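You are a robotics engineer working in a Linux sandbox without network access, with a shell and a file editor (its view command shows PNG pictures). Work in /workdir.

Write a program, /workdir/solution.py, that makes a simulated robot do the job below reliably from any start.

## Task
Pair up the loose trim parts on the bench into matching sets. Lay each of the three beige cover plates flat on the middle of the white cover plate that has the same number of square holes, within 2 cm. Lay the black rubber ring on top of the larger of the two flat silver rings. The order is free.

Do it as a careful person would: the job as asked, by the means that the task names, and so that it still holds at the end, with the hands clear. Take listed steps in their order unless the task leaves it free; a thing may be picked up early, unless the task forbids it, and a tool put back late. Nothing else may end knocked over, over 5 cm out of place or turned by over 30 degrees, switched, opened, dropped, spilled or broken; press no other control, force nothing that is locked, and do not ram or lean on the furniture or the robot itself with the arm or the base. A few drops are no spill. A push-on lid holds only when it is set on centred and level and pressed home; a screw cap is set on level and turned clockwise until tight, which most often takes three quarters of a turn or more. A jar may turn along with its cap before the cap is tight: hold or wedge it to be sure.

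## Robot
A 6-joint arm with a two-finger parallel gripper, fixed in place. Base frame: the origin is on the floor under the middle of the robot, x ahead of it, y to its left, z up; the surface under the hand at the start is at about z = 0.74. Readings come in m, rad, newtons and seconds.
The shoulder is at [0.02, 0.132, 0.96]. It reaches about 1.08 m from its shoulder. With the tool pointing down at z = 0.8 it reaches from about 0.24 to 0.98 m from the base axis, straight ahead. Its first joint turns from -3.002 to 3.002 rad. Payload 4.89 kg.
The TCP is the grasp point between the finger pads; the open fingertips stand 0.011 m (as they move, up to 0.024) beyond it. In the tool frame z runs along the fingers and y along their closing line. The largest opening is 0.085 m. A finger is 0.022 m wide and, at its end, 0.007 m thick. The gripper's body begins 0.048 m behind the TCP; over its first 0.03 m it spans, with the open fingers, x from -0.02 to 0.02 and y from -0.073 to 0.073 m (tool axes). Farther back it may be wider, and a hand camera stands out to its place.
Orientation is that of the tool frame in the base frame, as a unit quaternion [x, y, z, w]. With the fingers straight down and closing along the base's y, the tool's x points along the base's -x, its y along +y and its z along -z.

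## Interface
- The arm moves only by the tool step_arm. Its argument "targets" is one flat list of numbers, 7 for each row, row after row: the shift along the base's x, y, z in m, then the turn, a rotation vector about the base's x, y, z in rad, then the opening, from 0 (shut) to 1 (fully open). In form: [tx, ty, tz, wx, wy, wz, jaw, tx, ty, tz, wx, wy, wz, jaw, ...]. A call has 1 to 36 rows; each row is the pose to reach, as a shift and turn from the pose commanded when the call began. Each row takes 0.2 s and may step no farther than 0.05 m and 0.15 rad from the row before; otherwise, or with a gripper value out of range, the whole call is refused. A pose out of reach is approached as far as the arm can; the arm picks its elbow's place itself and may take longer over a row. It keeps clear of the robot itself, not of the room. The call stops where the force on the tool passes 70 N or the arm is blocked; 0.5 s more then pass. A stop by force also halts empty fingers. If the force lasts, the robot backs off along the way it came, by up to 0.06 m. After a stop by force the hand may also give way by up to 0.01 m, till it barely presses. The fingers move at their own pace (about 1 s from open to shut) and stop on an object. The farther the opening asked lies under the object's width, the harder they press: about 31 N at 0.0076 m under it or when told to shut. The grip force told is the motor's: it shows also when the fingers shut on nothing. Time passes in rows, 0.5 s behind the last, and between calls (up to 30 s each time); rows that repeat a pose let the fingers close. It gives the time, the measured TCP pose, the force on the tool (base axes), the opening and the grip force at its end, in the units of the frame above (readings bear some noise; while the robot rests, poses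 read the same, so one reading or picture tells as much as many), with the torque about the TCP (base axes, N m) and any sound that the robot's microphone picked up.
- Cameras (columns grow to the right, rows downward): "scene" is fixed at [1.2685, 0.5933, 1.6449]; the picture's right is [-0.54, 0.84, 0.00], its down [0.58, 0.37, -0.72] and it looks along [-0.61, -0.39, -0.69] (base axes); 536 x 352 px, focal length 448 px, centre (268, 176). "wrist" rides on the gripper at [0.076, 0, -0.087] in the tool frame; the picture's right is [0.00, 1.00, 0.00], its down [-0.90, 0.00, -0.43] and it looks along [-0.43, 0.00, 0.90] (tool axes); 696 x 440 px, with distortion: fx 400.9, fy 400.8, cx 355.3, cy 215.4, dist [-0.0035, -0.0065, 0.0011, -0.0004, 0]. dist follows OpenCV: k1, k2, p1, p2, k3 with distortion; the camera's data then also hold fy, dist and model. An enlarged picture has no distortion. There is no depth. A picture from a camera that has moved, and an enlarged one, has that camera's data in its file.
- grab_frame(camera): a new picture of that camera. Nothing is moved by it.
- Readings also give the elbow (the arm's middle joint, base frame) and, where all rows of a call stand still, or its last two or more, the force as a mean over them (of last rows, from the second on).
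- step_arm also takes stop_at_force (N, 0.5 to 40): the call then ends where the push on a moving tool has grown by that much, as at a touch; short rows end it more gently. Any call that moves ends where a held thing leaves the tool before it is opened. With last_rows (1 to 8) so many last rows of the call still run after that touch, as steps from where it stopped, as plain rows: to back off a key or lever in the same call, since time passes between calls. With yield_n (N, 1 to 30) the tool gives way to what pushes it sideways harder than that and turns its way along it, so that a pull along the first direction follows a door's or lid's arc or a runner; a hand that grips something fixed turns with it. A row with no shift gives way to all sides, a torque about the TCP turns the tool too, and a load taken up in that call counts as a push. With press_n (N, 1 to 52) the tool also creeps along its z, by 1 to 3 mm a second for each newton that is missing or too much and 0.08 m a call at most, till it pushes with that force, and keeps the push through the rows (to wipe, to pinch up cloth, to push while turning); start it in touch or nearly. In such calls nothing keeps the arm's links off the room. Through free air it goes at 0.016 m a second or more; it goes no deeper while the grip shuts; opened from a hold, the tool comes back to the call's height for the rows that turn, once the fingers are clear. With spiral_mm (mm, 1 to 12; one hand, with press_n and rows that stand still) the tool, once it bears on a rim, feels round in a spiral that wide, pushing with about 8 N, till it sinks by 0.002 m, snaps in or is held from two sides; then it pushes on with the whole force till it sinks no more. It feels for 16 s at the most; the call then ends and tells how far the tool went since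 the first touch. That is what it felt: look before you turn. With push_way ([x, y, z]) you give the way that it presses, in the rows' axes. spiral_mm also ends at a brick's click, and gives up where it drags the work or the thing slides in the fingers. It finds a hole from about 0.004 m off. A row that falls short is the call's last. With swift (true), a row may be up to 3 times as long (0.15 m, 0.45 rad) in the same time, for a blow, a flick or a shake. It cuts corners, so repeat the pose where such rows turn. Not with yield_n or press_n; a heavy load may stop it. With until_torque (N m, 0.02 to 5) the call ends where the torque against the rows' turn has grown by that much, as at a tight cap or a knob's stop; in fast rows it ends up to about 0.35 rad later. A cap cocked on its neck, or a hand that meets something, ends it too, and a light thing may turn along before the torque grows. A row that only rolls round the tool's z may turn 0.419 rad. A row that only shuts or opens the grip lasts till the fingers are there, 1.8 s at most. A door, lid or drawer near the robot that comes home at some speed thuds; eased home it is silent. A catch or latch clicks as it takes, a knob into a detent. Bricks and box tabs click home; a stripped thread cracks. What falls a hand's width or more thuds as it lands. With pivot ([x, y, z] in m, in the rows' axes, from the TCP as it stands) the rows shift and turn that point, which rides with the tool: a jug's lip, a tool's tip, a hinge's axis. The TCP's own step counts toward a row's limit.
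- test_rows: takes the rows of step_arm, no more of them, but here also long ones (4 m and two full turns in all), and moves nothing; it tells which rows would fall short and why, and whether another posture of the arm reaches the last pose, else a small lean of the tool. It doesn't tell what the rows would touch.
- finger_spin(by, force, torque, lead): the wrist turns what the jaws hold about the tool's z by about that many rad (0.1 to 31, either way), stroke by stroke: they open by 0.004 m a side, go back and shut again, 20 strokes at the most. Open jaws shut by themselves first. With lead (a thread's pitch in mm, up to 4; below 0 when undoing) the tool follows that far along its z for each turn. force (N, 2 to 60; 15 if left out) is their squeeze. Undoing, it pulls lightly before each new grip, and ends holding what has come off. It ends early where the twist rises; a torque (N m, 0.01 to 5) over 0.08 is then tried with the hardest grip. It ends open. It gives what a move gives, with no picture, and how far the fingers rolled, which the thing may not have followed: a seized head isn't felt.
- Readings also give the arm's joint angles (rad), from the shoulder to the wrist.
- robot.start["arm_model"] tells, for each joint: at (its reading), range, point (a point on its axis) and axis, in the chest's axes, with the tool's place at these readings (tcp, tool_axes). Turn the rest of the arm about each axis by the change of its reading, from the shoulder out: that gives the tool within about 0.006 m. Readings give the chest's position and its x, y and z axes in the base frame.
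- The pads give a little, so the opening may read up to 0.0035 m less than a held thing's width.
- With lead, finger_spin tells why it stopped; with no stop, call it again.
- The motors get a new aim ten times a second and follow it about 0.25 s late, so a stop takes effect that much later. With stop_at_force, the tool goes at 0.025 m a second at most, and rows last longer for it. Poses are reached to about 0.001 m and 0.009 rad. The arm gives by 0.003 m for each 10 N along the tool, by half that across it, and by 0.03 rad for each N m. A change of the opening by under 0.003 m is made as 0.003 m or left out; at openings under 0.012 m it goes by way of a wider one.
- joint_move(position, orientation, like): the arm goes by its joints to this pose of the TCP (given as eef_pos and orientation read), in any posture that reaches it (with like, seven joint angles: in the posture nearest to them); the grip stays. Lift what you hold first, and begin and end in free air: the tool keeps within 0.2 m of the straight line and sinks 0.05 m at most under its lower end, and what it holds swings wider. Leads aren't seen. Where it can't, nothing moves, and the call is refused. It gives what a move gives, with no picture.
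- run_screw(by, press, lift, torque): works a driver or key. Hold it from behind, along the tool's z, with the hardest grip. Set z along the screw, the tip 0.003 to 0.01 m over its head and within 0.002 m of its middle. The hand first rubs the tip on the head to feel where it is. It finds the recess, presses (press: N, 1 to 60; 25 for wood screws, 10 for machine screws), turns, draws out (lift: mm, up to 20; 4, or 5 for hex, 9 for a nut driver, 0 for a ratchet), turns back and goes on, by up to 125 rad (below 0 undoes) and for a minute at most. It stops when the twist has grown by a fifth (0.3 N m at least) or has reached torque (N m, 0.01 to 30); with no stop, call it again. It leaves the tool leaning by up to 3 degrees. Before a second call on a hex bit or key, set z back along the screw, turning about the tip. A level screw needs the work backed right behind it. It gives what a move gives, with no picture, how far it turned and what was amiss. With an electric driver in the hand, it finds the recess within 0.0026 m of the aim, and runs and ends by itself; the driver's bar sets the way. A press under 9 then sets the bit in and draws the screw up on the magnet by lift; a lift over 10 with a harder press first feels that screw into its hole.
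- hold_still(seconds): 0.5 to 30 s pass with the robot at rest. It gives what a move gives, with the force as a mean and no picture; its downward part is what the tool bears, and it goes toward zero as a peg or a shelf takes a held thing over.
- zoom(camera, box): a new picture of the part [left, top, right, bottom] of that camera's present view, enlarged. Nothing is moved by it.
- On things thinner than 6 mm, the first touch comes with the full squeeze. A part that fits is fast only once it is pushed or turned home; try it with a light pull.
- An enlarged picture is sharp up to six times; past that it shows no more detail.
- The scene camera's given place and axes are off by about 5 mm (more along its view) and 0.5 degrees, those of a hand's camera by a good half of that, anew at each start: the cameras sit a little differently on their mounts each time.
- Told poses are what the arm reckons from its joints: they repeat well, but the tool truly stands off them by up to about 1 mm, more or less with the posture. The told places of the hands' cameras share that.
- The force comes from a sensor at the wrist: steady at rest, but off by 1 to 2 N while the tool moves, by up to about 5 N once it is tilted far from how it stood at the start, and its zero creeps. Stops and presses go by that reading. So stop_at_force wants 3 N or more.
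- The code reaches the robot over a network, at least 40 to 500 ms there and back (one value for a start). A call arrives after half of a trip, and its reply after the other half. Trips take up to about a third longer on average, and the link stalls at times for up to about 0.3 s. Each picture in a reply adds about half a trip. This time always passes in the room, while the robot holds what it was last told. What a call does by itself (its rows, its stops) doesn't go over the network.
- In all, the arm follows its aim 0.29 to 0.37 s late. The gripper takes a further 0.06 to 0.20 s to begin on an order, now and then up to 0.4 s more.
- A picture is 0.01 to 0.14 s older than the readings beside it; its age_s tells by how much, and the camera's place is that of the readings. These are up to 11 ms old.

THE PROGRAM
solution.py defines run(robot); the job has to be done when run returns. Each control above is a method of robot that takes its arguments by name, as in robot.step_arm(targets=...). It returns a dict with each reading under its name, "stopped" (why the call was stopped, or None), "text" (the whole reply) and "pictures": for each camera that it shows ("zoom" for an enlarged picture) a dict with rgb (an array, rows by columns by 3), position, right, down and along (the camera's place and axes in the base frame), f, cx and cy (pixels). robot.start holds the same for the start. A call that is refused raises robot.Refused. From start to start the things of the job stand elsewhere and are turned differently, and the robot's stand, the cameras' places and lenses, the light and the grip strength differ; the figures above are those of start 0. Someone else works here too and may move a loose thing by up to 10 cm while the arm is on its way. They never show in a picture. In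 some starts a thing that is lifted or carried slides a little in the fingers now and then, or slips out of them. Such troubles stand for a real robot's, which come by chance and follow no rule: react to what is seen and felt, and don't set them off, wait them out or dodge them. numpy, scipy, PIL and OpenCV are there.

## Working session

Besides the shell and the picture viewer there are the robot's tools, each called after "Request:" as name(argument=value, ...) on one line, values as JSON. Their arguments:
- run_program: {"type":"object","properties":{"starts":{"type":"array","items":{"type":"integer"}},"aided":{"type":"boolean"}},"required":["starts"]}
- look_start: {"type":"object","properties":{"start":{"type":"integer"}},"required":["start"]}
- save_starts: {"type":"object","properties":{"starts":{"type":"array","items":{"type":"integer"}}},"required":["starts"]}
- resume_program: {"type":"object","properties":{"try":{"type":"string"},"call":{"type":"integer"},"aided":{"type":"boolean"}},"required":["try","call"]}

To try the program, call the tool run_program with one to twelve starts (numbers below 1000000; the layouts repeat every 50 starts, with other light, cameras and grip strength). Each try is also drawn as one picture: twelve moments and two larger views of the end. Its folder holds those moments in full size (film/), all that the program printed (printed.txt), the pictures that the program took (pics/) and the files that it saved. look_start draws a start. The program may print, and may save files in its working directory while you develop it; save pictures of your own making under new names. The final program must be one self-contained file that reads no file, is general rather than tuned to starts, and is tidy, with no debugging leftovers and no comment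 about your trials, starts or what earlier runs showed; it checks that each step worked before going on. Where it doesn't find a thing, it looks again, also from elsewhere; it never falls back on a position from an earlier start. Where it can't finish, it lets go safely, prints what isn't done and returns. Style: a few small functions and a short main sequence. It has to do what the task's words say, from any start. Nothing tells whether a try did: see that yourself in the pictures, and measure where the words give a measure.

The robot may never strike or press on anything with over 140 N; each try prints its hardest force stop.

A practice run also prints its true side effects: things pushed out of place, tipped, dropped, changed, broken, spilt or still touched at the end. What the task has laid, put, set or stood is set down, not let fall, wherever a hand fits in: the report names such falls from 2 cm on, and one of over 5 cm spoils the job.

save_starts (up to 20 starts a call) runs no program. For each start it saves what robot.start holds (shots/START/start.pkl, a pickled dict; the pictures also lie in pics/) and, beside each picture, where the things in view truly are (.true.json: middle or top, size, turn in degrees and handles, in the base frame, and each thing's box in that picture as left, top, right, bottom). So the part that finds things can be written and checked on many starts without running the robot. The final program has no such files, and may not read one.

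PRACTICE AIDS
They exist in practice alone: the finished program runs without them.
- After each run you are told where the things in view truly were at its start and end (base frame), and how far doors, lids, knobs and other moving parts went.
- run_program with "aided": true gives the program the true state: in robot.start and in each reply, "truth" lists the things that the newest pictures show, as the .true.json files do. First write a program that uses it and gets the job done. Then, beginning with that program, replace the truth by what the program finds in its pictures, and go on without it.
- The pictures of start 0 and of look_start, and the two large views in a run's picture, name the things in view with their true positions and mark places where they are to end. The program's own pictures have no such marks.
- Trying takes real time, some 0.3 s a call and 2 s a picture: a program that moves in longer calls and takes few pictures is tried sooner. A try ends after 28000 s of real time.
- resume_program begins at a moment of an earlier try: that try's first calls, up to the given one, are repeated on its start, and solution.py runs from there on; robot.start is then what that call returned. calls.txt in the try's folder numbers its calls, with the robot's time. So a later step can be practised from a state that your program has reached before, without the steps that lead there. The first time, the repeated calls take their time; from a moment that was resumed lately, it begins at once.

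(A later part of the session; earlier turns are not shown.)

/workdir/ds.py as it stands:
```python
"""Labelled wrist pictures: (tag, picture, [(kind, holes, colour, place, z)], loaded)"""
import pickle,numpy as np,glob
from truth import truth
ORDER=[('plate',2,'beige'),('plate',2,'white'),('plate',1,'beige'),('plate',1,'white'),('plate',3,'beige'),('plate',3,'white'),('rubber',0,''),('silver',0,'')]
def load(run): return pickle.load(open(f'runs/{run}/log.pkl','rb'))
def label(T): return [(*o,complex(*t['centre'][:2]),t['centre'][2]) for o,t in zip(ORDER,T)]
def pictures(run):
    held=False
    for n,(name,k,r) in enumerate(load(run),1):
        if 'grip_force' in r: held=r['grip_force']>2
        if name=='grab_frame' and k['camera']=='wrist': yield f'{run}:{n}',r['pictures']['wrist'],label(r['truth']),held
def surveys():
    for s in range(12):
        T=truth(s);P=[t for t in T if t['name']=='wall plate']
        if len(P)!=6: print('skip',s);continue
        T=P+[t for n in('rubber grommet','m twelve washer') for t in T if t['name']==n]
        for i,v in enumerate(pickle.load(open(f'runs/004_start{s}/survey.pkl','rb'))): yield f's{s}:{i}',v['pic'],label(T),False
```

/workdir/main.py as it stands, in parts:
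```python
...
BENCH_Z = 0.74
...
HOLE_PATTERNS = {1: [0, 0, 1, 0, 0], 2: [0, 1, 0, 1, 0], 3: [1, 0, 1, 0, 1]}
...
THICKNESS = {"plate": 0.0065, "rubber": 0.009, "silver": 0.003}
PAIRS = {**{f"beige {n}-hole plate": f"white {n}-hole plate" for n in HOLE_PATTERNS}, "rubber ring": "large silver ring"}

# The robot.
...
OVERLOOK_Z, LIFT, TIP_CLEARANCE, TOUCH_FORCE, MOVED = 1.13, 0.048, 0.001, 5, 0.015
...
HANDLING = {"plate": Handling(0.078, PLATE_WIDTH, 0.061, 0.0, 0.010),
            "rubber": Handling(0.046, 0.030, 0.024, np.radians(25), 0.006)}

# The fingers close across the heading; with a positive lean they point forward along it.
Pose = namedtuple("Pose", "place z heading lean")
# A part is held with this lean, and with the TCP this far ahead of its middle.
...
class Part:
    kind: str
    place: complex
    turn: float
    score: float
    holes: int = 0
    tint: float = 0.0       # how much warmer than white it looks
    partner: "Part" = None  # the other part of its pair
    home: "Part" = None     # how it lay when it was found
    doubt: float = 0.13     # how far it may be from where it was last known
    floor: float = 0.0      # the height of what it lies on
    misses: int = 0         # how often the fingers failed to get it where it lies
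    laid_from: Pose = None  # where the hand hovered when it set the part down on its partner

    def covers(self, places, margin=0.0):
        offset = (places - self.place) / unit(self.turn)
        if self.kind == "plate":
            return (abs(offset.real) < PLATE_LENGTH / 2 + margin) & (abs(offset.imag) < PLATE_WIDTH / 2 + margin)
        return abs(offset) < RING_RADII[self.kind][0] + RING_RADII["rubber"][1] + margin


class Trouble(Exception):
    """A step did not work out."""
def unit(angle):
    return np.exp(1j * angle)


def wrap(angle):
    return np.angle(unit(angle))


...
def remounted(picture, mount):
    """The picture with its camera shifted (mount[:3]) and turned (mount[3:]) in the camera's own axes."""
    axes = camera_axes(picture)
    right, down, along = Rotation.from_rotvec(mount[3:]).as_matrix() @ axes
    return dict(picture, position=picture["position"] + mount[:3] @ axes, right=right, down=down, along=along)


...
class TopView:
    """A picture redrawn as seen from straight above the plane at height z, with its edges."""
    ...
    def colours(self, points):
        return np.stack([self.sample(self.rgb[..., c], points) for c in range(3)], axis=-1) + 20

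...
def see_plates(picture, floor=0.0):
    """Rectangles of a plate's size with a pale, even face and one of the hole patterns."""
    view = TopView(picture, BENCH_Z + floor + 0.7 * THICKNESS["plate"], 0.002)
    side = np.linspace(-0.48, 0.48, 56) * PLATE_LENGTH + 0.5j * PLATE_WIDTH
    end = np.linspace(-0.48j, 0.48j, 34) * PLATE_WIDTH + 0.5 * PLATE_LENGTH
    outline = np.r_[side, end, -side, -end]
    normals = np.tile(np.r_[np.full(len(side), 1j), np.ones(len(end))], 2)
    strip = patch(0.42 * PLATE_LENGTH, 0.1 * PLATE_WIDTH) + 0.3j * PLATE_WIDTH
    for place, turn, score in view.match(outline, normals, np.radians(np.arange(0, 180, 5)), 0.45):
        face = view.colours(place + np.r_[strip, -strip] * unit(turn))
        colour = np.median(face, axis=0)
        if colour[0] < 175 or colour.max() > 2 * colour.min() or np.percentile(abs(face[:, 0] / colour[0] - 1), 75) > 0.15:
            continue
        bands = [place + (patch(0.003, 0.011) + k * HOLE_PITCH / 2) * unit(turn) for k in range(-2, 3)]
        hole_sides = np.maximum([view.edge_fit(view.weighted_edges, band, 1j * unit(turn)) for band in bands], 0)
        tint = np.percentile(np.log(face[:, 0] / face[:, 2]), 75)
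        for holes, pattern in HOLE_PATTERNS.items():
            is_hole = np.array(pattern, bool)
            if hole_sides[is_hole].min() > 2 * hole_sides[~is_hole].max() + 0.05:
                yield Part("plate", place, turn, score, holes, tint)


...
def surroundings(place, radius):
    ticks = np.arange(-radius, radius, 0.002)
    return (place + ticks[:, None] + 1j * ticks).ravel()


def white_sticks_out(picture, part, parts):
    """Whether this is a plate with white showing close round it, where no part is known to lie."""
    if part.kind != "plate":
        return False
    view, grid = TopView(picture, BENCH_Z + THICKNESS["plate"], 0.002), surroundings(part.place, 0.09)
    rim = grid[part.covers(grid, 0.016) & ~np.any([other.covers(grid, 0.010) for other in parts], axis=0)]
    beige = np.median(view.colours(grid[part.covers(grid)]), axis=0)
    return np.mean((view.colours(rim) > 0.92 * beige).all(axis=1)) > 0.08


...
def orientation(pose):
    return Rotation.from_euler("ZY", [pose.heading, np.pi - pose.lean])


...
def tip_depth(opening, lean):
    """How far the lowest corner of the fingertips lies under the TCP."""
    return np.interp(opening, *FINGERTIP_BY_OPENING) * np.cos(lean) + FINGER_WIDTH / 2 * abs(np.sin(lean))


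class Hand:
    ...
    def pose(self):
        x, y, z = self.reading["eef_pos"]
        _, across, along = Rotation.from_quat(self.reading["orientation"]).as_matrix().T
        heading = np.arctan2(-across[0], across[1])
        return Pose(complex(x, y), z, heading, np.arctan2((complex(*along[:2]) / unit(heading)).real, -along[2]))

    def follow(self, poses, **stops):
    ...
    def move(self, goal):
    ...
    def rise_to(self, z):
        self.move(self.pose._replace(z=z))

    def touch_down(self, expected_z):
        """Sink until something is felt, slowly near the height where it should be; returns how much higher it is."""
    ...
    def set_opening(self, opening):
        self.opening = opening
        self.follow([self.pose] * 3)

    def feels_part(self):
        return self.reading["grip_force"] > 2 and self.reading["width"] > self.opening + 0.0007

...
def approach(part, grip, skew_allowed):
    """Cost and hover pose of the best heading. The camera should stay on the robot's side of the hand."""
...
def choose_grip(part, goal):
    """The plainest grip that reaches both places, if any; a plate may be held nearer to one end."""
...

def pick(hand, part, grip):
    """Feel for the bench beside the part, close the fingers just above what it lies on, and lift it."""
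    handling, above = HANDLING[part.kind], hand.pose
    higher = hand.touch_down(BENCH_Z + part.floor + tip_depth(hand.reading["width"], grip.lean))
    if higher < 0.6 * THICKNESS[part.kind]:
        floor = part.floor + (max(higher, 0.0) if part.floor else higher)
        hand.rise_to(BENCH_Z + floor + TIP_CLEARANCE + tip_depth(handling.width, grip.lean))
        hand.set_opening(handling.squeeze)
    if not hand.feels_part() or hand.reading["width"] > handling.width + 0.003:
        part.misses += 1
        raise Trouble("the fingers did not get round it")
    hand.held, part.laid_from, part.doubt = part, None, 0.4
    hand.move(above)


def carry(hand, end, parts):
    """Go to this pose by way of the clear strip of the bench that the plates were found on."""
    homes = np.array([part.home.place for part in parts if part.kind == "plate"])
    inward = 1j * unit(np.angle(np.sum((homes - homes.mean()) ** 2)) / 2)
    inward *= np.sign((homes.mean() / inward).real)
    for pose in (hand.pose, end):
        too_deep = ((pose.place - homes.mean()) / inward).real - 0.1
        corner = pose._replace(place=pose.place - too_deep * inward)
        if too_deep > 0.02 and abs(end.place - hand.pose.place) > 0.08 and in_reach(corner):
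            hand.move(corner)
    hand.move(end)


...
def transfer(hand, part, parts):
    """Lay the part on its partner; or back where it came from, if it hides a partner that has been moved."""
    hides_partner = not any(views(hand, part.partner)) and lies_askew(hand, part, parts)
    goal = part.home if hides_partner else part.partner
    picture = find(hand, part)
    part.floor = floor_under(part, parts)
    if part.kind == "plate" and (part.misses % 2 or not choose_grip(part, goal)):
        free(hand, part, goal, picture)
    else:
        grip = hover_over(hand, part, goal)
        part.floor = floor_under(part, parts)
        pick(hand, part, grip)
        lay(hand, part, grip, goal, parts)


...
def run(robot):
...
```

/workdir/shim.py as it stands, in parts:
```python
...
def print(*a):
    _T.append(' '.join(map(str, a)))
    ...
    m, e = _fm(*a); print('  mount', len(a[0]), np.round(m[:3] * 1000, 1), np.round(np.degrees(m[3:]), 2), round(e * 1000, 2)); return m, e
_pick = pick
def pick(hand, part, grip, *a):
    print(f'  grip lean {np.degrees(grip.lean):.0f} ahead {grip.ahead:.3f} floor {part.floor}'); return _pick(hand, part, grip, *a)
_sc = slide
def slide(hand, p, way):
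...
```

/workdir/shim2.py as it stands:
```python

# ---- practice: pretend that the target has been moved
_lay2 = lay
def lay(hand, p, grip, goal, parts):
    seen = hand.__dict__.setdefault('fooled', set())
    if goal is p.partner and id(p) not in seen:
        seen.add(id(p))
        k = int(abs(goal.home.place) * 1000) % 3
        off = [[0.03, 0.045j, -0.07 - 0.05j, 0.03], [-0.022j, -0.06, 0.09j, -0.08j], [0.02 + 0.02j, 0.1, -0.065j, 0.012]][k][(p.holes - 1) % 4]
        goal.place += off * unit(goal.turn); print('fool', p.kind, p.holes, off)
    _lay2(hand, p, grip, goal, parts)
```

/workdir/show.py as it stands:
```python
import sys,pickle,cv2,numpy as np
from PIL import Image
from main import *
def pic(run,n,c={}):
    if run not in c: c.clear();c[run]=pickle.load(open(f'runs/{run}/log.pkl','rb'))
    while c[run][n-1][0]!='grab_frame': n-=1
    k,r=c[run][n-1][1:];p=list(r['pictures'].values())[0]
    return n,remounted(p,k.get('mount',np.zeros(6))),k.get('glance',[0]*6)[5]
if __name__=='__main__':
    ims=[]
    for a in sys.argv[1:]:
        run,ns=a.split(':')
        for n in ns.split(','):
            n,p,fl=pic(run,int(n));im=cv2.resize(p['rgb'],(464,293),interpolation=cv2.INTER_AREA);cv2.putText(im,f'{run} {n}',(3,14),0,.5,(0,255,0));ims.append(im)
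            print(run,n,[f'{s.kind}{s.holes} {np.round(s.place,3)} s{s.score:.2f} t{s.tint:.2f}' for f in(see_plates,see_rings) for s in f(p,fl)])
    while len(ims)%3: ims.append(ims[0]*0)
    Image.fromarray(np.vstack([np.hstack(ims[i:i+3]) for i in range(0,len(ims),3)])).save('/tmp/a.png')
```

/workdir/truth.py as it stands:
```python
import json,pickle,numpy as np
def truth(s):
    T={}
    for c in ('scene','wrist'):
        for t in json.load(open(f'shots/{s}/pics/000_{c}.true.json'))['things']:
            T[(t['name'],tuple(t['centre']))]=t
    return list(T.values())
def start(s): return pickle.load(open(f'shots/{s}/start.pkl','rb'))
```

View /tmp/a.png

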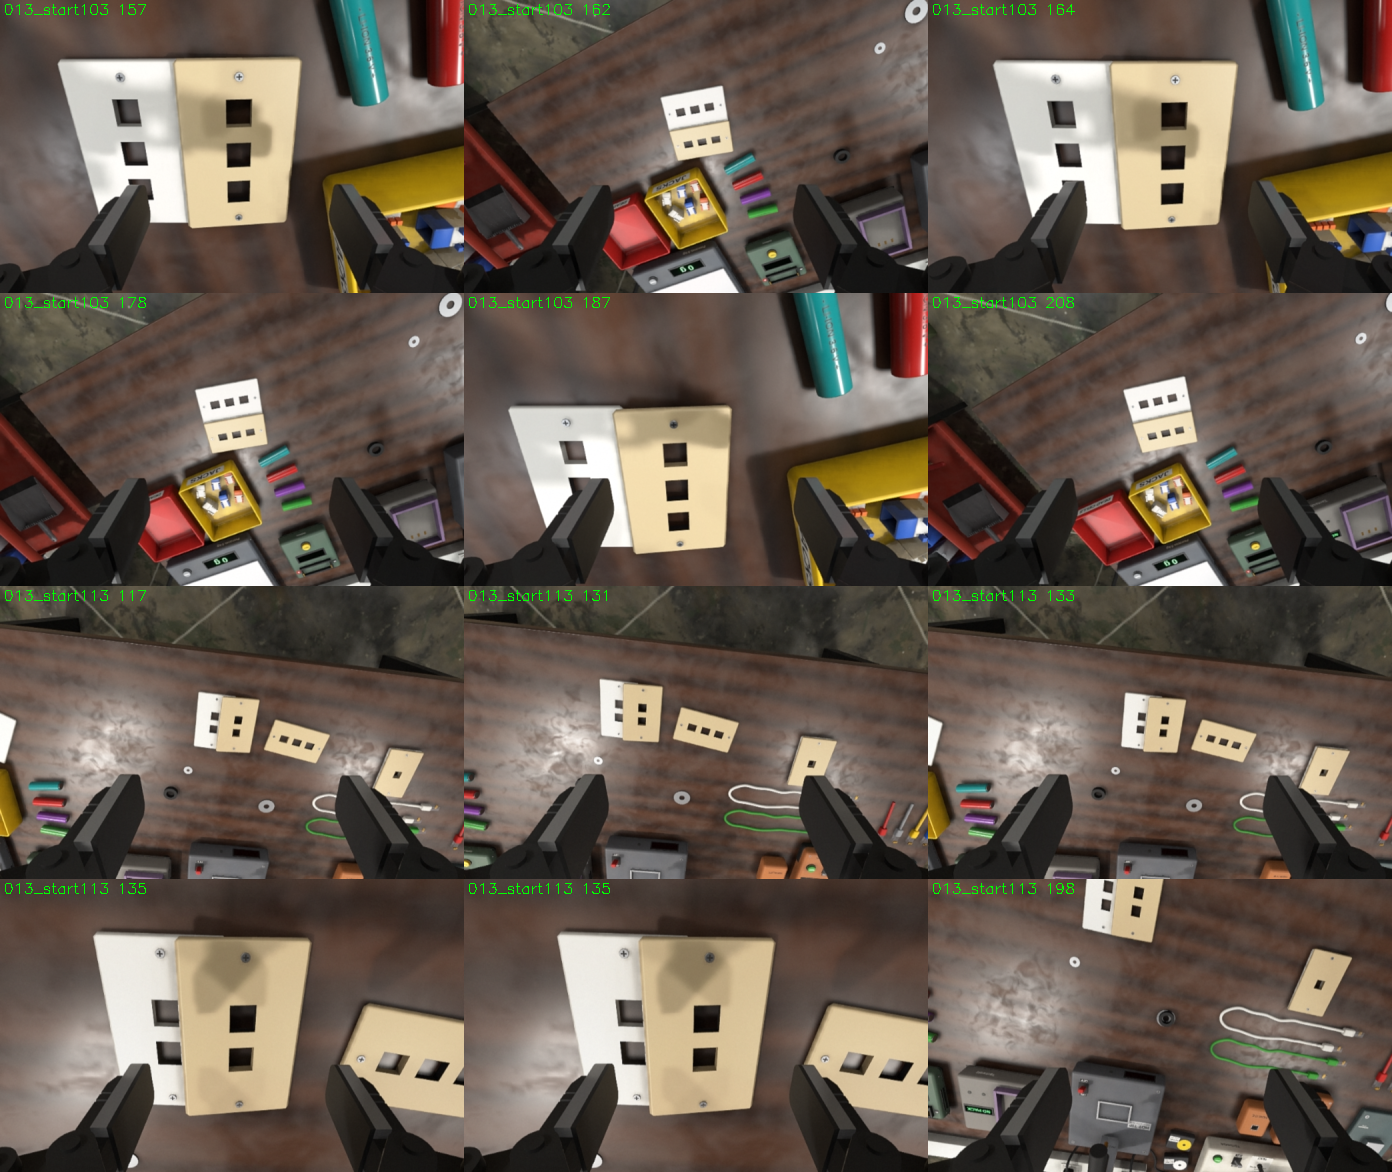

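```bash
cd /workdir; cat > ev5.py <<'E'
import sys,glob
from main import *
from ds import *
from multiprocessing import Pool
def job(run):
    out=[]
    try: L=load(run)
    except Exception: return out
    for n,(name,k,r) in enumerate(L,1):
        g=k.get('glance')
        if not g or g[0]!='plate' or not g[2] or not g[3] or g[6]: continue
        p=remounted(r['pictures']['wrist'],k['mount'])
        if p['position'][2]<1.1: continue
        T=label(r['truth']); i=[j for j,t in enumerate(T) if t[:3]==('plate',g[1],'beige')][0]
        if T[i][4]<.746: continue
        key=[x for x in r['truth'][0] if 'turn' in x or 'yaw' in x][0]
        parts=[Part(t[0],t[3],np.radians(u[key]+90),1) for t,u in zip(T,r['truth'])]
        part=parts[i]; off=abs(part.place-parts[i+1].place); part.place=g[4]; parts[i+1]=part
        view, grid = TopView(p, BENCH_Z + THICKNESS["plate"], 0.002), surroundings(part.place, 0.09)
        rim = grid[part.covers(grid, 0.016) & ~np.any([other.covers(grid, 0.010) for other in parts], axis=0)]
        beige = np.median(view.colours(grid[part.covers(grid)]), axis=0); c=view.colours(rim)
        out.append((run,n,round(off*1000),[round(float(np.mean((c>np.array(f)*beige).all(axis=1))),2) for f in (.92,.8,(.8,.8,.92),(.75,.8,.95))]))
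    return out
R=[d[5:] for p in ('009','010','011','012','013') for d in sorted(glob.glob(f'runs/{p}_start*'))]
with Pool(4) as P: A=sum(P.map(job,R),[])
clean=[a for a in A if a[2]<8]; over=[a for a in A if 18<a[2]<60]
print(len(clean),len(over))
for j in range(4): print('clean worst',sorted([a[3][j] for a in clean])[-14:],'\n   over least',sorted([a[3][j] for a in over])[:12])
print([a for a in over if a[3][1]<.12][:10])
E
python ev5.py
```

```text
234 25
clean worst [0.01, 0.01, 0.02, 0.03, 0.03, 0.07, 0.08, 0.08, 0.12, 0.12, 0.12, 0.13, 0.14, 0.14] 
   over least [0.14, 0.14, 0.14, 0.14, 0.14, 0.14, 0.14, 0.15, 0.15, 0.15, 0.15, 0.15]
clean worst [0.11, 0.11, 0.11, 0.17, 0.17, 0.22, 0.22, 0.23, 0.23, 0.23, 0.24, 0.24, 0.25, 0.25] 
   over least [0.14, 0.14, 0.15, 0.15, 0.15, 0.16, 0.16, 0.16, 0.17, 0.17, 0.17, 0.17]
clean worst [0.06, 0.06, 0.06, 0.09, 0.11, 0.11, 0.15, 0.15, 0.15, 0.15, 0.16, 0.16, 0.21, 0.22] 
   over least [0.14, 0.14, 0.15, 0.15, 0.15, 0.16, 0.16, 0.16, 0.17, 0.17, 0.17, 0.17]
clean worst [0.06, 0.08, 0.08, 0.08, 0.09, 0.09, 0.13, 0.13, 0.13, 0.13, 0.14, 0.14, 0.16, 0.16] 
   over least [0.15, 0.15, 0.15, 0.15, 0.15, 0.17, 0.17, 0.17, 0.17, 0.17, 0.17, 0.17]
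[]
```

```bash
cd /workdir; grep -v 'w=0.08[45]' runs/013_start113/trace.txt | cut -c1-120 | sed 's/np.float64//g' | awk '/fool plate 2/{f=1} f' | grep -v ' t=' | head -36; tail -22 runs/013_start113/trace.txt | grep -v ' t=' | cut -c1-120 | sed 's/np.float64//g'; python show.py 013_start113:146,148,150,196,198
```

```text
fool plate 2 0.045j
  [111] glance plate2 False (0.7317+0.0704j) -1.7 partner (0.732+0.0707j)
  [117] glance plate2b True (0.7309+0.0689j) -0.0 partner (0.7317+0.0704j)
sticks out 2
  [119] glance plate2b True (0.7296+0.0712j) -0.1 partner (0.7317+0.0704j)
sticks out 2
not paired plate 2
  [121] glance plate2 False (0.7317+0.0704j) -1.7 partner (0.7327+0.0701j)
  [123] glance plate2 False (0.7317+0.0704j) -1.7 partner (0.7324+0.0695j)
  [125] glance plate2 False (0.7317+0.0704j) -1.7 partner (0.7325+0.07j)
  [127] glance plate2 False (0.7317+0.0704j) -1.7 partner (0.7329+0.0697j)
  [129] glance plate2b True (0.7298+0.0687j) -0.1 partner (0.7317+0.0704j)
sticks out 2
  [131] glance plate2b True (0.7304+0.0705j) -0.1 partner (0.7317+0.0704j)
sticks out 2
  [133] glance plate2b True (0.7293+0.0694j) -0.1 partner (0.7317+0.0704j)
  [135] glance plate2b True (0.7301+0.068j) -0.0 partner (0.7317+0.0704j)
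  grip lean 0 ahead 0.000 floor 0.0065
The beige 2-hole plate: the fingers did not get round it.
  [144] glance plate2b True (0.7303+0.0733j) 0.0 partner (0.7317+0.0704j)
sticks out 2
  [146] glance plate2b True (0.7285+0.0756j) -0.0 partner (0.7317+0.0704j)
  [148] glance plate3 True (0.8074-0.4079j) 154.8 partner (0.7537+0.1946j)
  [150] glance plate3b True (0.7543+0.1922j) 79.9 partner (0.8074-0.4079j)
  [152] glance plate3b True (0.7549+0.1923j) 80.0 partner (0.8074-0.4079j)
  grip lean 0 ahead 0.000 floor 0.0
fool plate 3 0.09j
  [159] glance plate3 True (0.8083-0.4079j) 154.2 partner (0.768-0.4894j)
  [166] glance plate3b True (0.8078-0.4078j) 154.2 partner (0.8083-0.4079j)
  [168] glance silver0 True (0.9241+0.1591j) 0.0 partner (0.9097-0.0561j)
  [170] glance rubber0 True (0.9108-0.0547j) 0.0 partner (0.9244+0.16j)
  [172] glance rubber0 True (0.9117-0.0552j) 0.0 partner (0.9244+0.16j)
  grip lean 25 ahead -0.003 floor 0.0
fool rubber 0 0.012
  [181] glance silver0 True (0.924+0.1595j) 0.0 partner (0.9336+0.159j)
  [188] glance rubber0 True (0.9231+0.1611j) 0.0 partner (0.924+0.1595j)
  [181] glance silver0 True (0.924+0.1595j) 0.0 partner (0.9336+0.159j)
  [188] glance rubber0 True (0.9231+0.1611j) 0.0 partner (0.924+0.1595j)
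  [190] glance plate1b True (0.801+0.4135j) -1.4 partner (0.8023+0.4149j)
  [192] glance plate2b True (0.7294+0.0738j) -0.0 partner (0.7317+0.0704j)
sticks out 2
  [194] glance plate2b True (0.7293+0.0755j) -0.0 partner (0.7317+0.0704j)
  [196] glance plate3b True (0.8072-0.4077j) 154.3 partner (0.8083-0.4079j)
  [198] glance rubber0 True (0.9178+0.1619j) 0.0 partner (0.924+0.1595j)
  [200] glance rubber0 True (0.9249+0.1606j) 0.0 partner (0.924+0.1595j)
013_start113 146 ['plate2 (0.728+0.031j) s0.65 t0.32', 'plate2 (0.728+0.076j) s0.85 t0.32', 'plate3 (0.751+0.192j) s0.92 t0.33', 'plate1 (0.801+0.412j) s0.66 t0.29', 'silver0 (0.919+0.159j) s0.97 t0.00']
013_start113 148 ['plate3 (0.807-0.408j) s0.82 t0.01', 'rubber0 (0.912-0.053j) s0.81 t0.00']
013_start113 150 ['plate2 (0.73+0.028j) s0.65 t0.32', 'plate2 (0.732+0.074j) s0.87 t0.32', 'plate3 (0.754+0.192j) s0.93 t0.33', 'plate1 (0.804+0.415j) s0.65 t0.29', 'rubber0 (0.91-0.056j) s0.76 t0.00', 'silver0 (0.924+0.159j) s0.97 t0.00']
013_start113 196 ['plate3 (0.807-0.408j) s0.80 t0.24']
013_start113 198 ['plate2 (0.73+0.075j) s0.58 t0.33', 'plate1 (0.802+0.415j) s0.91 t0.33', 'rubber0 (0.918+0.162j) s0.65 t0.00']
```

```bash
cd /workdir; cp main.py main_v4.py; python - <<'E'
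s=open('main.py').read()
def rep(a,b):
    global s
    assert s.count(a)==1,(s.count(a),a)
    s=s.replace(a,b)
rep('''# The fingers close across the heading; with a positive lean they point forward along it.
Pose = namedtuple("Pose", "place z heading lean")''','''# The fingers close across the heading. A positive lean points them forward along it; a roll lowers one of them.
Pose = namedtuple("Pose", "place z heading lean roll", defaults=[0.0])''')
rep('''    """Whether this is a plate with white showing close round it, where no part is known to lie."""''',
'''    """Whether this is a plate with white showing close round it, beyond what a centred partner would show."""''')
rep('''    rim = grid[part.covers(grid, 0.016) & ~np.any([other.covers(grid, 0.010) for other in parts], axis=0)]
''','''    known = [replace(other, place=part.place) if other is part.partner else other for other in parts]
    rim = grid[part.covers(grid, 0.016) & ~np.any([other.covers(grid, 0.010) for other in known], axis=0)]
''')
rep("(view.colours(rim) > 0.92 * beige)","(view.colours(rim) > beige * [0.8, 0.85, 0.95])")
rep('''Rotation.from_euler("ZY", [pose.heading, np.pi - pose.lean])''','''Rotation.from_euler("ZXY", [pose.heading, pose.roll, np.pi - pose.lean])''')
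rep('''        _, across, along = Rotation.from_quat(self.reading["orientation"]).as_matrix().T
        heading = np.arctan2(-across[0], across[1])
        return Pose(complex(x, y), z, heading, np.arctan2((complex(*along[:2]) / unit(heading)).real, -along[2]))
''','''        heading, roll, pitch = Rotation.from_quat(self.reading["orientation"]).as_euler("ZXY")
        return Pose(complex(x, y), z, heading, wrap(np.pi - pitch), roll)
''')
a=s.index("def pick(hand, part, grip):"); b=s.index("def carry(hand, end, parts):")
s=s[:a]+'''def straddle(hand, step):
    """With one finger standing on a low step, roll the hand until the other one stands on the bench."""
    level = hand.pose
    for roll in np.array([step, -step]) / hand.reading["width"]:
        hand.move(level._replace(z=level.z + 0.004 + step / 2, roll=roll))
        if hand.touch_down(level.z - step / 2) < step / 3:
            return True
    return False


def pick(hand, part, grip):
    """Feel for the bench beside the part, close the fingers just above what it lies on, and lift it."""
    handling, above = HANDLING[part.kind], hand.pose
    on_bench = BENCH_Z + tip_depth(hand.reading["width"], grip.lean)
    step = hand.touch_down(on_bench + part.floor) + part.floor
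    if part.kind == "plate" and part.misses % 3 == 1 and 0.004 < step < 0.016:
        floor = hand.pose.z - on_bench if straddle(hand, step) else None
    elif step < part.floor + 0.6 * THICKNESS[part.kind]:
        floor = max(step, part.floor) if part.floor else step
    else:
        floor = None
    if floor is not None:
        hand.rise_to(BENCH_Z + floor + TIP_CLEARANCE + tip_depth(handling.width, grip.lean))
        hand.set_opening(handling.squeeze)
    if not hand.feels_part() or hand.reading["width"] > handling.width + 0.003:
        part.misses += 1
        raise Trouble("the fingers did not get round it")
    hand.held, part.doubt = part, 0.4
    hand.move(above)


'''+s[b:]
rep("(part.misses % 2 or not choose_grip(part, goal))","(part.misses % 3 == 2 or not choose_grip(part, goal))")
rep('''    hides_partner = not any(''','''    part.laid_from = None
    hides_partner = not any(''')
open('main.py','w').write(s)
E
python - <<'E'
import re
s=open('/workdir/shim2.py').read()
s=s[:s.index("        k = int")]+'''        offs = [0.045j, 0.06j, 0.03 + 0.05j, 0.067j, 0.04j, 0.075 + 0.02j]
        off = offs[(int(abs(goal.home.place) * 1000) + p.holes) % 6] * unit(goal.turn) if p.holes else 0.01
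        off *= np.sign((0.76 - goal.place.real) * off.real)
        if approach(replace(goal, place=goal.place + off), grip, True)[1]:
            goal.place += off; print('fool', p.kind, p.holes, np.round(off / unit(goal.turn), 3))
    _lay2(hand, p, grip, goal, parts)
_st = straddle
def straddle(hand, step):
    r = _st(hand, step); print('straddle', round(step * 1000), r); return r
'''
open('/workdir/shim2.py','w').write(s)
E
cat main.py shim.py shim2.py > solution.py; python -c "import solution"
```

```text
(no output)
```

Request:
run_program(starts=[103,113,107,115], aided=true)

```text
start 103: the program ran to its end; ended at 434 s after 236 calls; force stops 0; side effects: none; picture: runs/014_start103/film.png
truly, at the start (base frame, m): wall plate middle [0.695, -0.532, 0.743], turned 0.0 degrees; wall plate middle [0.804, 0.158, 0.743], turned 34.0 degrees; wall plate middle [0.68, -0.147, 0.743], turned 10.0 degrees; wall plate middle [0.747, 0.393, 0.743], turned 107.0 degrees; wall plate middle [0.647, 0.239, 0.743], turned -10.0 degrees; wall plate middle [0.778, -0.351, 0.743], turned 165.0 degrees; rubber grommet middle [0.994, -0.129, 0.745], turned 137.0 degrees; m twelve washer middle [0.785, 0.044, 0.741], turned 58.0 degrees; m six washer middle [0.818, -0.02, 0.741], turned -90.0 degrees
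truly, at the end (base frame, m): wall plate middle [0.801, 0.157, 0.75], turned 34.0 degrees; wall plate middle [0.804, 0.158, 0.743], turned 34.0 degrees; wall plate middle [0.747, 0.393, 0.75], turned 106.0 degrees; wall plate middle [0.747, 0.393, 0.743], turned 107.0 degrees; wall plate middle [0.78, -0.35, 0.75], turned 165.0 degrees; wall plate middle [0.778, -0.351, 0.743], turned 165.0 degrees; rubber grommet middle [0.784, 0.045, 0.748], turned 149.0 degrees; m twelve washer middle [0.785, 0.043, 0.741], turned 58.0 degrees
truly, parts that move: cable tester test button slides from 0 (shut) to 3 (open) mm: -0 at the start, -0 to -0 on the way, -0 at the end; cable tester power switch turns from -24 (shut) to 24 (open) degrees: -24 at the start, -24 to -24 on the way, -24 at the end; insert press handle slides from 0 (shut) to 62 (open) mm: -0 at the start, -0 to -0 on the way, -0 at the end; insert press power switch turns from -24 (shut) to 24 (open) degrees: -24 at the start, -24 to -24 on the way, -24 at the end; cell tester test button slides from 0 (shut) to 3 (open) mm: -0 at the start, -0 to -0 on the way, -0 at the end

start 113: the program ran to its end; ended at 723 s after 424 calls; force stops 0; side effects: none; picture: runs/014_start113/film.png
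truly, at the start (base frame, m): wall plate middle [0.67, -0.575, 0.743], turned 0.0 degrees; wall plate middle [0.731, 0.026, 0.743], turned -92.0 degrees; wall plate middle [0.674, -0.086, 0.743], turned 10.0 degrees; wall plate middle [0.803, 0.415, 0.743], turned -90.0 degrees; wall plate middle [0.755, 0.192, 0.743], turned -10.0 degrees; wall plate middle [0.808, -0.408, 0.743], turned -115.0 degrees; rubber grommet middle [0.91, -0.055, 0.745], turned -15.0 degrees; m twelve washer middle [0.924, 0.159, 0.741], turned 9.0 degrees; m six washer middle [0.848, -0.02, 0.741], turned -90.0 degrees
truly, at the end (base frame, m): wall plate middle [0.732, 0.025, 0.75], turned 88.0 degrees; wall plate middle [0.731, 0.025, 0.743], turned -91.0 degrees; wall plate middle [0.805, 0.416, 0.75], turned 91.0 degrees; wall plate middle [0.803, 0.416, 0.743], turned -90.0 degrees; wall plate middle [0.809, -0.408, 0.75], turned -115.0 degrees; wall plate middle [0.809, -0.407, 0.743], turned -115.0 degrees; rubber grommet middle [0.923, 0.16, 0.748], turned -1.0 degrees; m twelve washer middle [0.924, 0.159, 0.741], turned 9.0 degrees
truly, parts that move: insert press power switch turns from -24 (shut) to 24 (open) degrees: -24 at the start, -24 to -24 on the way, -24 at the end; cable tester test button slides from 0 (shut) to 3 (open) mm: -0 at the start, -0 to -0 on the way, -0 at the end; cable tester power switch turns from -24 (shut) to 24 (open) degrees: -24 at the start, -24 to -24 on the way, -24 at the end; insert press handle slides from 0 (shut) to 62 (open) mm: -0 at the start, -0 to -0 on the way, -0 at the end; label printer print button slides from 0 (shut) to 3 (open) mm: -0 at the start, -0 to -0 on the way, -0 at the end

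start 107: the program ran to its end; ended at 314 s after 166 calls; force stops 0; side effects: none; picture: runs/014_start107/film.png
truly, at the start (base frame, m): wall plate middle [0.654, -0.403, 0.743], turned 0.0 degrees; wall plate middle [0.635, 0.074, 0.743], turned -10.0 degrees; wall plate middle [0.792, 0.029, 0.743], turned 10.0 degrees; wall plate middle [0.738, 0.563, 0.743], turned -106.0 degrees; wall plate middle [0.634, 0.421, 0.743], turned -10.0 degrees; wall plate middle [0.84, -0.241, 0.743], turned -4.0 degrees; rubber grommet middle [0.63, -0.167, 0.744], turned 21.0 degrees; m twelve washer middle [0.915, 0.224, 0.741], turned 101.0 degrees
truly, at the end (base frame, m): wall plate middle [0.634, 0.073, 0.75], turned 170.0 degrees; wall plate middle [0.635, 0.074, 0.743], turned -10.0 degrees; wall plate middle [0.736, 0.564, 0.75], turned 75.0 degrees; wall plate middle [0.738, 0.563, 0.743], turned -106.0 degrees; wall plate middle [0.84, -0.24, 0.75], turned 177.0 degrees; wall plate middle [0.84, -0.241, 0.743], turned -3.0 degrees; rubber grommet middle [0.913, 0.223, 0.748], turned 53.0 degrees; m twelve washer middle [0.915, 0.224, 0.741], turned 101.0 degrees
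truly, parts that move: insert press power switch turns from -24 (shut) to 24 (open) degrees: -24 at the start, -24 to -24 on the way, -24 at the end; insert press handle slides from 0 (shut) to 62 (open) mm: -0 at the start, -0 to -0 on the way, -0 at the end

start 115: the program ran to its end; ended at 498 s after 236 calls; force stops 0; side effects: none; picture: runs/014_start115/film.png
truly, at the start (base frame, m): wall plate middle [0.677, -0.493, 0.743], turned 0.0 degrees; wall plate middle [0.676, -0.023, 0.743], turned 179.0 degrees; wall plate middle [0.786, -0.059, 0.743], turned 10.0 degrees; wall plate middle [0.69, 0.501, 0.743], turned 23.0 degrees; wall plate middle [0.775, 0.347, 0.743], turned -10.0 degrees; wall plate middle [0.76, -0.203, 0.743], turned 0.0 degrees; rubber grommet middle [0.87, -0.24, 0.745], turned -44.0 degrees; m twelve washer middle [0.928, 0.203, 0.741], turned -143.0 degrees
truly, at the end (base frame, m): wall plate middle [0.677, -0.021, 0.75], turned 0.0 degrees; wall plate middle [0.676, -0.023, 0.743], turned 179.0 degrees; wall plate middle [0.691, 0.499, 0.75], turned -156.0 degrees; wall plate middle [0.69, 0.501, 0.743], turned 23.0 degrees; wall plate middle [0.759, -0.203, 0.75], turned 179.0 degrees; wall plate middle [0.76, -0.203, 0.743], turned -1.0 degrees; rubber grommet middle [0.927, 0.204, 0.748], turned -15.0 degrees; m twelve washer middle [0.928, 0.203, 0.741], turned -144.0 degrees
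truly, parts that move: cable tester test button slides from 0 (shut) to 3 (open) mm: -0 at the start, -0 to -0 on the way, -0 at the end; insert press handle slides from 0 (shut) to 62 (open) mm: -0 at the start, -0 to -0 on the way, -0 at the end; insert press power switch turns from -24 (shut) to 24 (open) degrees: -24 at the start, -24 to -24 on the way, -24 at the end
```

```bash
cd /workdir; python rep.py 014 | cut -c1-200 | sed 's/np.float64//g' | grep -v 'moved 3[45]'
```

```text
== 014_start103 calls 236 t=434 ['6 [-1.1  0.8 -4. ] [-0.1   0.14 -0.14] 0.27'] parts 8
     1 x fool plate 1 -0.06j
     2 x sticks out 1
     1 x not paired plate 1
     1 x fool plate 2 0.06j
     4 x sticks out 2
     1 x not paired plate 2
     1 x The beige 2-hole plate: the fingers did not get round it.
     1 x straddle 6 True
     1 x fool plate 3 (0.075+0.02j)
     4 x sticks out 3
     1 x not paired plate 3
     1 x put aside plate 3
     1 x fool rubber 0 (-0.01+0j)
     end mm [0.0, 3.2, 2.2, 2.2] z [0.75, 0.75, 0.75, 0.748] tilt [0, 0, 0, 0] glance err med 1.3 worst [(3.4, 235), (4.2, 55)] missed [93, 95, 97, 99, 116, 161, 163, 165, 167]
     moved 54 step_arm ('plate', 1, 'beige') (0.766+0.337j) (0.772+0.285j) hand [0.64 0.28 1.13] [0.77 0.34 0.8 ]
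     moved 56 step_arm ('plate', 1, 'beige') (0.773+0.282j) (0.774+0.272j) hand [0.77 0.34 0.8 ] [0.77 0.29 0.81]
== 014_start107 calls 166 t=314 ['6 [ 1.4  1.7 -1.1] [0.19 0.08 0.21] 0.23'] parts 8
     1 x fool plate 2 -0.06j
     1 x The beige 2-hole plate: it slipped out of the fingers.
     1 x The beige 2-hole plate: the fingers did not get round it.
     1 x straddle 7 True
     1 x fool plate 3 0.067j
     1 x The beige 3-hole plate: it slipped out of the fingers.
     1 x fool rubber 0 (-0.01+0j)
     end mm [2.2, 1.4, 1.0, 2.2] z [0.75, 0.75, 0.75, 0.748] tilt [0, 0, 0, 0] glance err med 1.15 worst [(3.1, 140), (4.8, 155)] missed [118, 163]
== 014_start113 calls 424 t=723 ['6 [-1.3  0.5  3.8] [-0.12  0.12  0.18] 0.24'] parts 8
     1 x fool plate 1 -0.067j
     2 x sticks out 1
     1 x not paired plate 1
     1 x The beige 1-hole plate: the fingers did not get round it.
     3 x straddle 7 True
     1 x fool plate 2 (0.03+0.05j)
     6 x sticks out 2
     1 x not paired plate 2
     1 x The beige 2-hole plate: the fingers did not get round it.
     1 x put aside plate 2
     1 x fool plate 3 (-0+0.04j)
     14 x sticks out 3
     1 x not paired plate 3
     6 x The beige 3-hole plate: the fingers did not get round it.
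     1 x The beige 3-hole plate: it does not stay in its place.
     1 x fool rubber 0 (-0.01+0j)
     end mm [2.0, 1.0, 1.0, 1.4] z [0.75, 0.75, 0.75, 0.748] tilt [0, 0, 0, 0] glance err med 1.45 worst [(51.4, 320), (52.3, 343)] missed [89, 111, 113, 115, 117, 134, 136, 138, 140, 204, 206, 208, 2
     moved 88 step_arm ('plate', 2, 'beige') (0.67-0.575j) (0.724-0.589j) hand [ 0.57 -0.48  1.13] [ 0.67 -0.57  0.81]
     moved 90 step_arm ('plate', 2, 'beige') (0.727-0.59j) (0.764-0.6j) hand [ 0.67 -0.57  0.81] [ 0.57 -0.48  1.13]
     moved 222 step_arm ('plate', 3, 'beige') (0.791-0.445j) (0.786-0.455j) hand [ 0.79 -0.44  0.76] [ 0.79 -0.44  0.77]
== 014_start115 calls 236 t=498 ['6 [-1.6  0.5 -0.2] [-0.13  0.29  0.21] 0.75'] parts 8
     1 x fool plate 1 (-0-0.067j)
     2 x sticks out 1
     1 x not paired plate 1
     1 x The beige 1-hole plate: the fingers did not get round it.
     3 x straddle 7 True
     1 x fool plate 2 -0.06j
     2 x sticks out 2
     1 x not paired plate 2
     1 x The beige 2-hole plate: the fingers did not get round it.
     1 x fool plate 3 -0.067j
     2 x sticks out 3
     1 x not paired plate 3
     1 x The beige 3-hole plate: the fingers did not get round it.
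     1 x fool rubber 0 (-0.01+0j)
     end mm [2.2, 2.2, 1.0, 1.4] z [0.75, 0.75, 0.75, 0.748] tilt [0, 0, 0, 0] glance err med 2.6 worst [(5.4, 181), (12.3, 145)] missed [169, 183]
     moved 144 step_arm ('plate', 3, 'beige') (0.775+0.347j) (0.793+0.397j) hand [0.65 0.29 1.13] [0.78 0.35 0.8 ]
     moved 145 grab_frame ('plate', 3, 'beige') (0.793+0.397j) (0.802+0.421j) hand [0.78 0.35 0.8 ] [0.78 0.35 0.8 ]
```

```bash
cd /workdir; cut -c1-110 runs/014_start113/trace.txt | sed 's/np.float64//g' | awk '/fool plate 3/{f=1} f' | grep -v ' t=' | grep -v 'glance plate3 False\|sticks' | head -48 | cut -c1-75
```

```text
fool plate 3 (-0+0.04j)
  [200] glance plate3b True (0.7894-0.4444j) 154.0 partner (0.7907-0.4446j)
  [202] glance plate3b True (0.7898-0.4425j) 154.0 partner (0.7907-0.4446j)
not paired plate 3
  [212] glance plate3b True (0.7893-0.4441j) 154.2 partner (0.7907-0.4446j)
  [214] glance plate3b True (0.79-0.4425j) 154.1 partner (0.7907-0.4446j)
  [216] glance plate3b True (0.7892-0.4443j) 153.7 partner (0.7907-0.4446j)
  [218] glance plate3b True (0.7905-0.4439j) 153.5 partner (0.7907-0.4446j)
  grip lean 0 ahead 0.000 floor 0.0065
The beige 3-hole plate: the fingers did not get round it.
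  [235] glance plate3b True (0.785-0.4532j) 153.4 partner (0.7907-0.4446j)
  [237] glance plate3b True (0.785-0.4517j) 153.5 partner (0.7907-0.4446j)
  [239] glance plate3b True (0.7843-0.4532j) 153.5 partner (0.7907-0.4446j)
  [241] glance plate3b True (0.8053-0.411j) 156.0 partner (0.7907-0.4446j)
  [243] glance plate3b True (0.8058-0.409j) 155.9 partner (0.7907-0.4446j)
  grip lean 0 ahead 0.000 floor 0.0
The beige 3-hole plate: the fingers did not get round it.
  [258] glance plate3b True (0.7864-0.4549j) 153.7 partner (0.7907-0.4446j)
  [260] glance plate3b True (0.7857-0.4554j) 153.7 partner (0.7907-0.4446j)
  [262] glance plate3b True (0.7866-0.4549j) 153.7 partner (0.7907-0.4446j)
  [264] glance plate3b True (0.8056-0.4111j) 155.8 partner (0.7907-0.4446j)
  [266] glance plate3b True (0.7862-0.452j) 153.2 partner (0.7907-0.4446j)
  [268] glance plate3b True (0.8055-0.4108j) 155.8 partner (0.7907-0.4446j)
  [270] glance plate3b True (0.7862-0.4524j) 153.2 partner (0.7907-0.4446j)
  [272] glance plate3b True (0.8054-0.4108j) 155.8 partner (0.7907-0.4446j)
The beige 3-hole plate: it does not stay in its place.
  [285] glance plate3b True (0.7847-0.4538j) 153.7 partner (0.7907-0.4446j)
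  [287] glance plate3b True (0.785-0.4522j) 153.5 partner (0.7907-0.4446j)
  [289] glance plate3b True (0.7844-0.4538j) 153.7 partner (0.7907-0.4446j)
  [291] glance plate3b True (0.8054-0.4108j) 155.9 partner (0.7907-0.4446j)
  [293] glance plate3b True (0.7861-0.4522j) 153.1 partner (0.7907-0.4446j)
  [295] glance plate3b True (0.8053-0.4109j) 155.6 partner (0.7907-0.4446j)
  [297] glance plate3b True (0.8059-0.4091j) 155.9 partner (0.7907-0.4446j)
  grip lean 0 ahead 0.000 floor 0.0
The beige 3-hole plate: the fingers did not get round it.
  [312] glance plate3b True (0.7868-0.4557j) 153.9 partner (0.7907-0.4446j)
  [314] glance plate3b True (0.7861-0.4558j) 153.8 partner (0.7907-0.4446j)
  [316] glance plate3b True (0.7867-0.4558j) 153.9 partner (0.7907-0.4446j)
  [318] glance plate3b True (0.8058-0.4108j) 155.9 partner (0.7907-0.4446j)
  [320] glance plate3b True (0.8059-0.4086j) 156.0 partner (0.7907-0.4446j)
  grip lean 0 ahead 0.000 floor 0.0
The beige 3-hole plate: the fingers did not get round it.
  [335] glance plate3b True (0.7867-0.4558j) 154.1 partner (0.7907-0.4446j)
  [337] glance plate3b True (0.786-0.4562j) 154.1 partner (0.7907-0.4446j)
  [339] glance plate3b True (0.787-0.4566j) 154.1 partner (0.7907-0.4446j)
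  [341] glance plate3b True (0.8058-0.4109j) 155.8 partner (0.7907-0.4446j)
  [343] glance plate3b True (0.806-0.4086j) 156.0 partner (0.7907-0.4446j)
  grip lean 0 ahead 0.000 floor 0.0
```

```bash
cd /workdir; python show.py 014_start113:239,241,243,266,320,341 | cut -c1-200
```

```text
014_start113 239 ['plate3 (0.784-0.453j) s0.70 t0.27', 'plate3 (0.805-0.408j) s0.55 t0.24']
014_start113 241 ['plate3 (0.805-0.411j) s0.46 t0.24']
014_start113 243 ['plate3 (0.786-0.451j) s0.52 t0.33', 'plate3 (0.806-0.409j) s0.54 t0.30']
014_start113 266 ['plate3 (0.786-0.452j) s0.53 t0.33']
014_start113 320 ['plate3 (0.786-0.452j) s0.52 t0.33', 'plate3 (0.806-0.409j) s0.54 t0.30']
014_start113 341 ['plate3 (0.806-0.411j) s0.44 t0.24']
```

View /tmp/a.png

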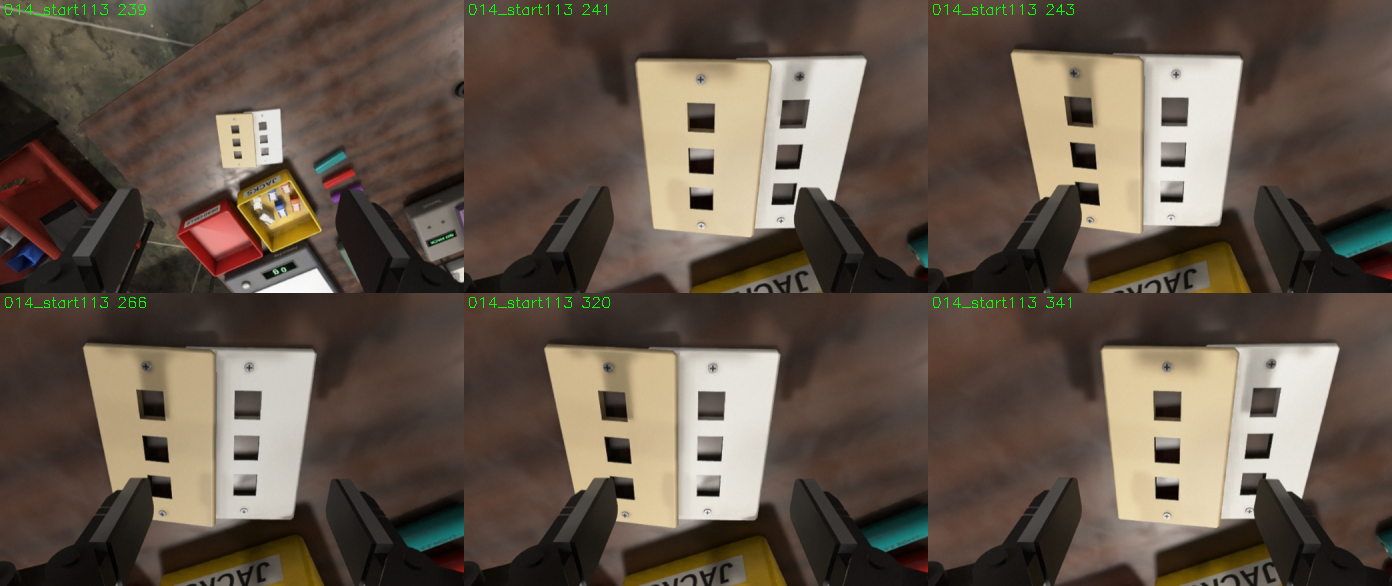

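```bash
cd /workdir; cat > ev6.py <<'E'
import sys,glob,re
src=open('main.py').read().replace('yield Part("plate", place, turn, score, holes, tint)','yield Part("plate", place, turn, score, holes, tint, doubt=np.percentile(np.log(face[:, 0] / face[:, 2]).reshape(2,-1), 75,axis=1))')
exec(src)
from ds import *
from multiprocessing import Pool
def job(run):
    out=[]
    try: L=load(run)
    except Exception: return out
    for n,(name,k,r) in enumerate(L,1):
        g=k.get('glance')
        if not g or g[0]!='plate' or g[6] or (run[:3] not in('013','014') and n%3) or n>450: continue
        p=remounted(r['pictures']['wrist'],k['mount']); T=label(r['truth'])
        for s in see_plates(p,g[5]):
            c=[t for t in T if t[:2]==('plate',s.holes) and abs(t[3]-s.place)<.012]
            if not c: continue
            t=max(c,key=lambda t:t[4]); half=t[2]=='white' and s.tint>.13
            out.append(('half' if half else t[2],round(float(np.ptp(s.doubt)),2),round(float(s.tint),2),round(float(s.doubt.min()),2),run,n))
    return out
R=[d[5:] for p in ('009','010','012','014') for d in sorted(glob.glob(f'runs/{p}_start*'))]
with Pool(4) as P: A=sum(P.map(job,R),[])
for k in('beige','white','half'):
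    B=[a for a in A if a[0]==k]; print(k,len(B),np.percentile([a[1] for a in B],[1,10,50,90,95,98,99,100]))
print(sorted([a[1:] for a in A if a[0]=='beige'])[-8:])
print(sorted([a[1:] for a in A if a[0]=='half'])[:8])
E
time python ev6.py
```

```text
beige 790 [0.   0.   0.01 0.03 0.03 0.05 0.06 0.27]
white 229 [0.     0.     0.     0.05   0.152  0.2244 0.2372 0.26  ]
half 95 [0.     0.174  0.25   0.28   0.29   0.29   0.2912 0.31  ]
[(0.06, 0.34, 0.34, '010_start84', 60), (0.08, 0.29, 0.29, '009_start20', 138), (0.08, 0.33, 0.32, '009_start17', 75), (0.11, 0.24, 0.23, '010_start83', 123), (0.12, 0.22, 0.2, '010_start84', 36), (0.19, 0.25, 0.19, '009_start6', 144), (0.21, 0.15, 0.12, '009_start6', 156), (0.27, 0.02, 0.02, '009_start6', 69)]
[(0.0, 0.14, 0.13, '009_start31', 75), (0.0, 0.14, 0.14, '009_start31', 30), (0.0, 0.15, 0.15, '009_start31', 48), (0.04, 0.27, 0.23, '012_start109', 87), (0.13, 0.16, 0.15, '014_start107', 82), (0.16, 0.24, 0.11, '014_start113', 241), (0.16, 0.24, 0.11, '014_start113', 268), (0.16, 0.24, 0.11, '014_start113', 291)]
real	3m29.035s
user	5m52.929s
sys	0m8.605s
```

```bash
cd /workdir; python - <<'E'
s=open('main.py').read()
def rep(a,b):
    global s
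    assert s.count(a)==1,(s.count(a),a)
    s=s.replace(a,b)
rep('''        tint = np.percentile(np.log(face[:, 0] / face[:, 2]), 75)
''','''        tint = min(np.percentile(np.log(half[:, 0] / half[:, 2]), 75) for half in np.split(face, 2))
''')
rep('''        if colour[0] < 175 or colour.max() > 2 * colour.min() or np.percentile(abs(face[:, 0] / colour[0] - 1), 75) > 0.15:
''','''        unevenness = np.percentile(abs(face[:, 0] / colour[0] - 1), 75)
        if colour[0] < 175 or colour.max() > 2 * colour.min() or unevenness > 0.15:
''')
rep('''PAIRS = {**{f"beige {n}-hole plate": f"white {n}-hole plate" for n in HOLE_PATTERNS}, "rubber ring": "large silver ring"}
''','''PAIRS = {f"beige {holes}-hole plate": f"white {holes}-hole plate" for holes in HOLE_PATTERNS}
PAIRS["rubber ring"] = "large silver ring"
''')
a=s.index("def pick(hand, part, grip):"); b=s.index("def carry(hand, end, parts):")
s=s[:a]+'''def feel_floor(hand, part):
    """Sink beside the part; returns the height at which the fingertips can close on it, if they got round it."""
    on_bench = BENCH_Z + tip_depth(hand.reading["width"], hand.pose.lean)
    step = hand.touch_down(on_bench + part.floor) + part.floor
    if part.kind == "plate" and part.misses % 3 == 1 and 0.004 < step < 0.016:
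        return hand.pose.z - on_bench if straddle(hand, step) else None
    if step < part.floor + 0.6 * THICKNESS[part.kind]:
        return max(step, part.floor) if part.floor else step
    return None


def pick(hand, part):
    """Close the fingers on the part, just above what it lies on, and lift it."""
    handling, above = HANDLING[part.kind], hand.pose
    floor = feel_floor(hand, part)
    if floor is not None:
        hand.rise_to(BENCH_Z + floor + TIP_CLEARANCE + tip_depth(handling.width, above.lean))
        hand.set_opening(handling.squeeze)
    if not hand.feels_part() or hand.reading["width"] > handling.width + 0.003:
        part.misses += 1
        raise Trouble("the fingers did not get round it")
    hand.held, part.doubt = part, 0.4
    hand.move(above)


'''+s[b:]
rep("        pick(hand, part, grip)\n","        pick(hand, part)\n")
rep("    misses: int = 0         # how often the fingers failed to get it where it lies","    misses: int = 0         # failed grips where it lies; a plate is tried level, then straddled, then slid")
open('main.py','w').write(s)
t=open('shim.py').read()
a=t.index("_pick = pick"); b=t.index("_sc = slide")
t=t[:a]+"_st = straddle\ndef straddle(hand, step):\n    r = _st(hand, step); print('straddle', round(step * 1000), r); return r\n"+t[b:]
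open('shim.py','w').write(t)
t=open('shim2.py').read(); open('shim2.py','w').write(t[:t.index("_st = straddle")])
E
awk 'length>120{print FILENAME": "FNR": "length}' main.py; cat main.py shim.py shim2.py > solution.py; python -c "import solution"
```

```text
(no output)
```

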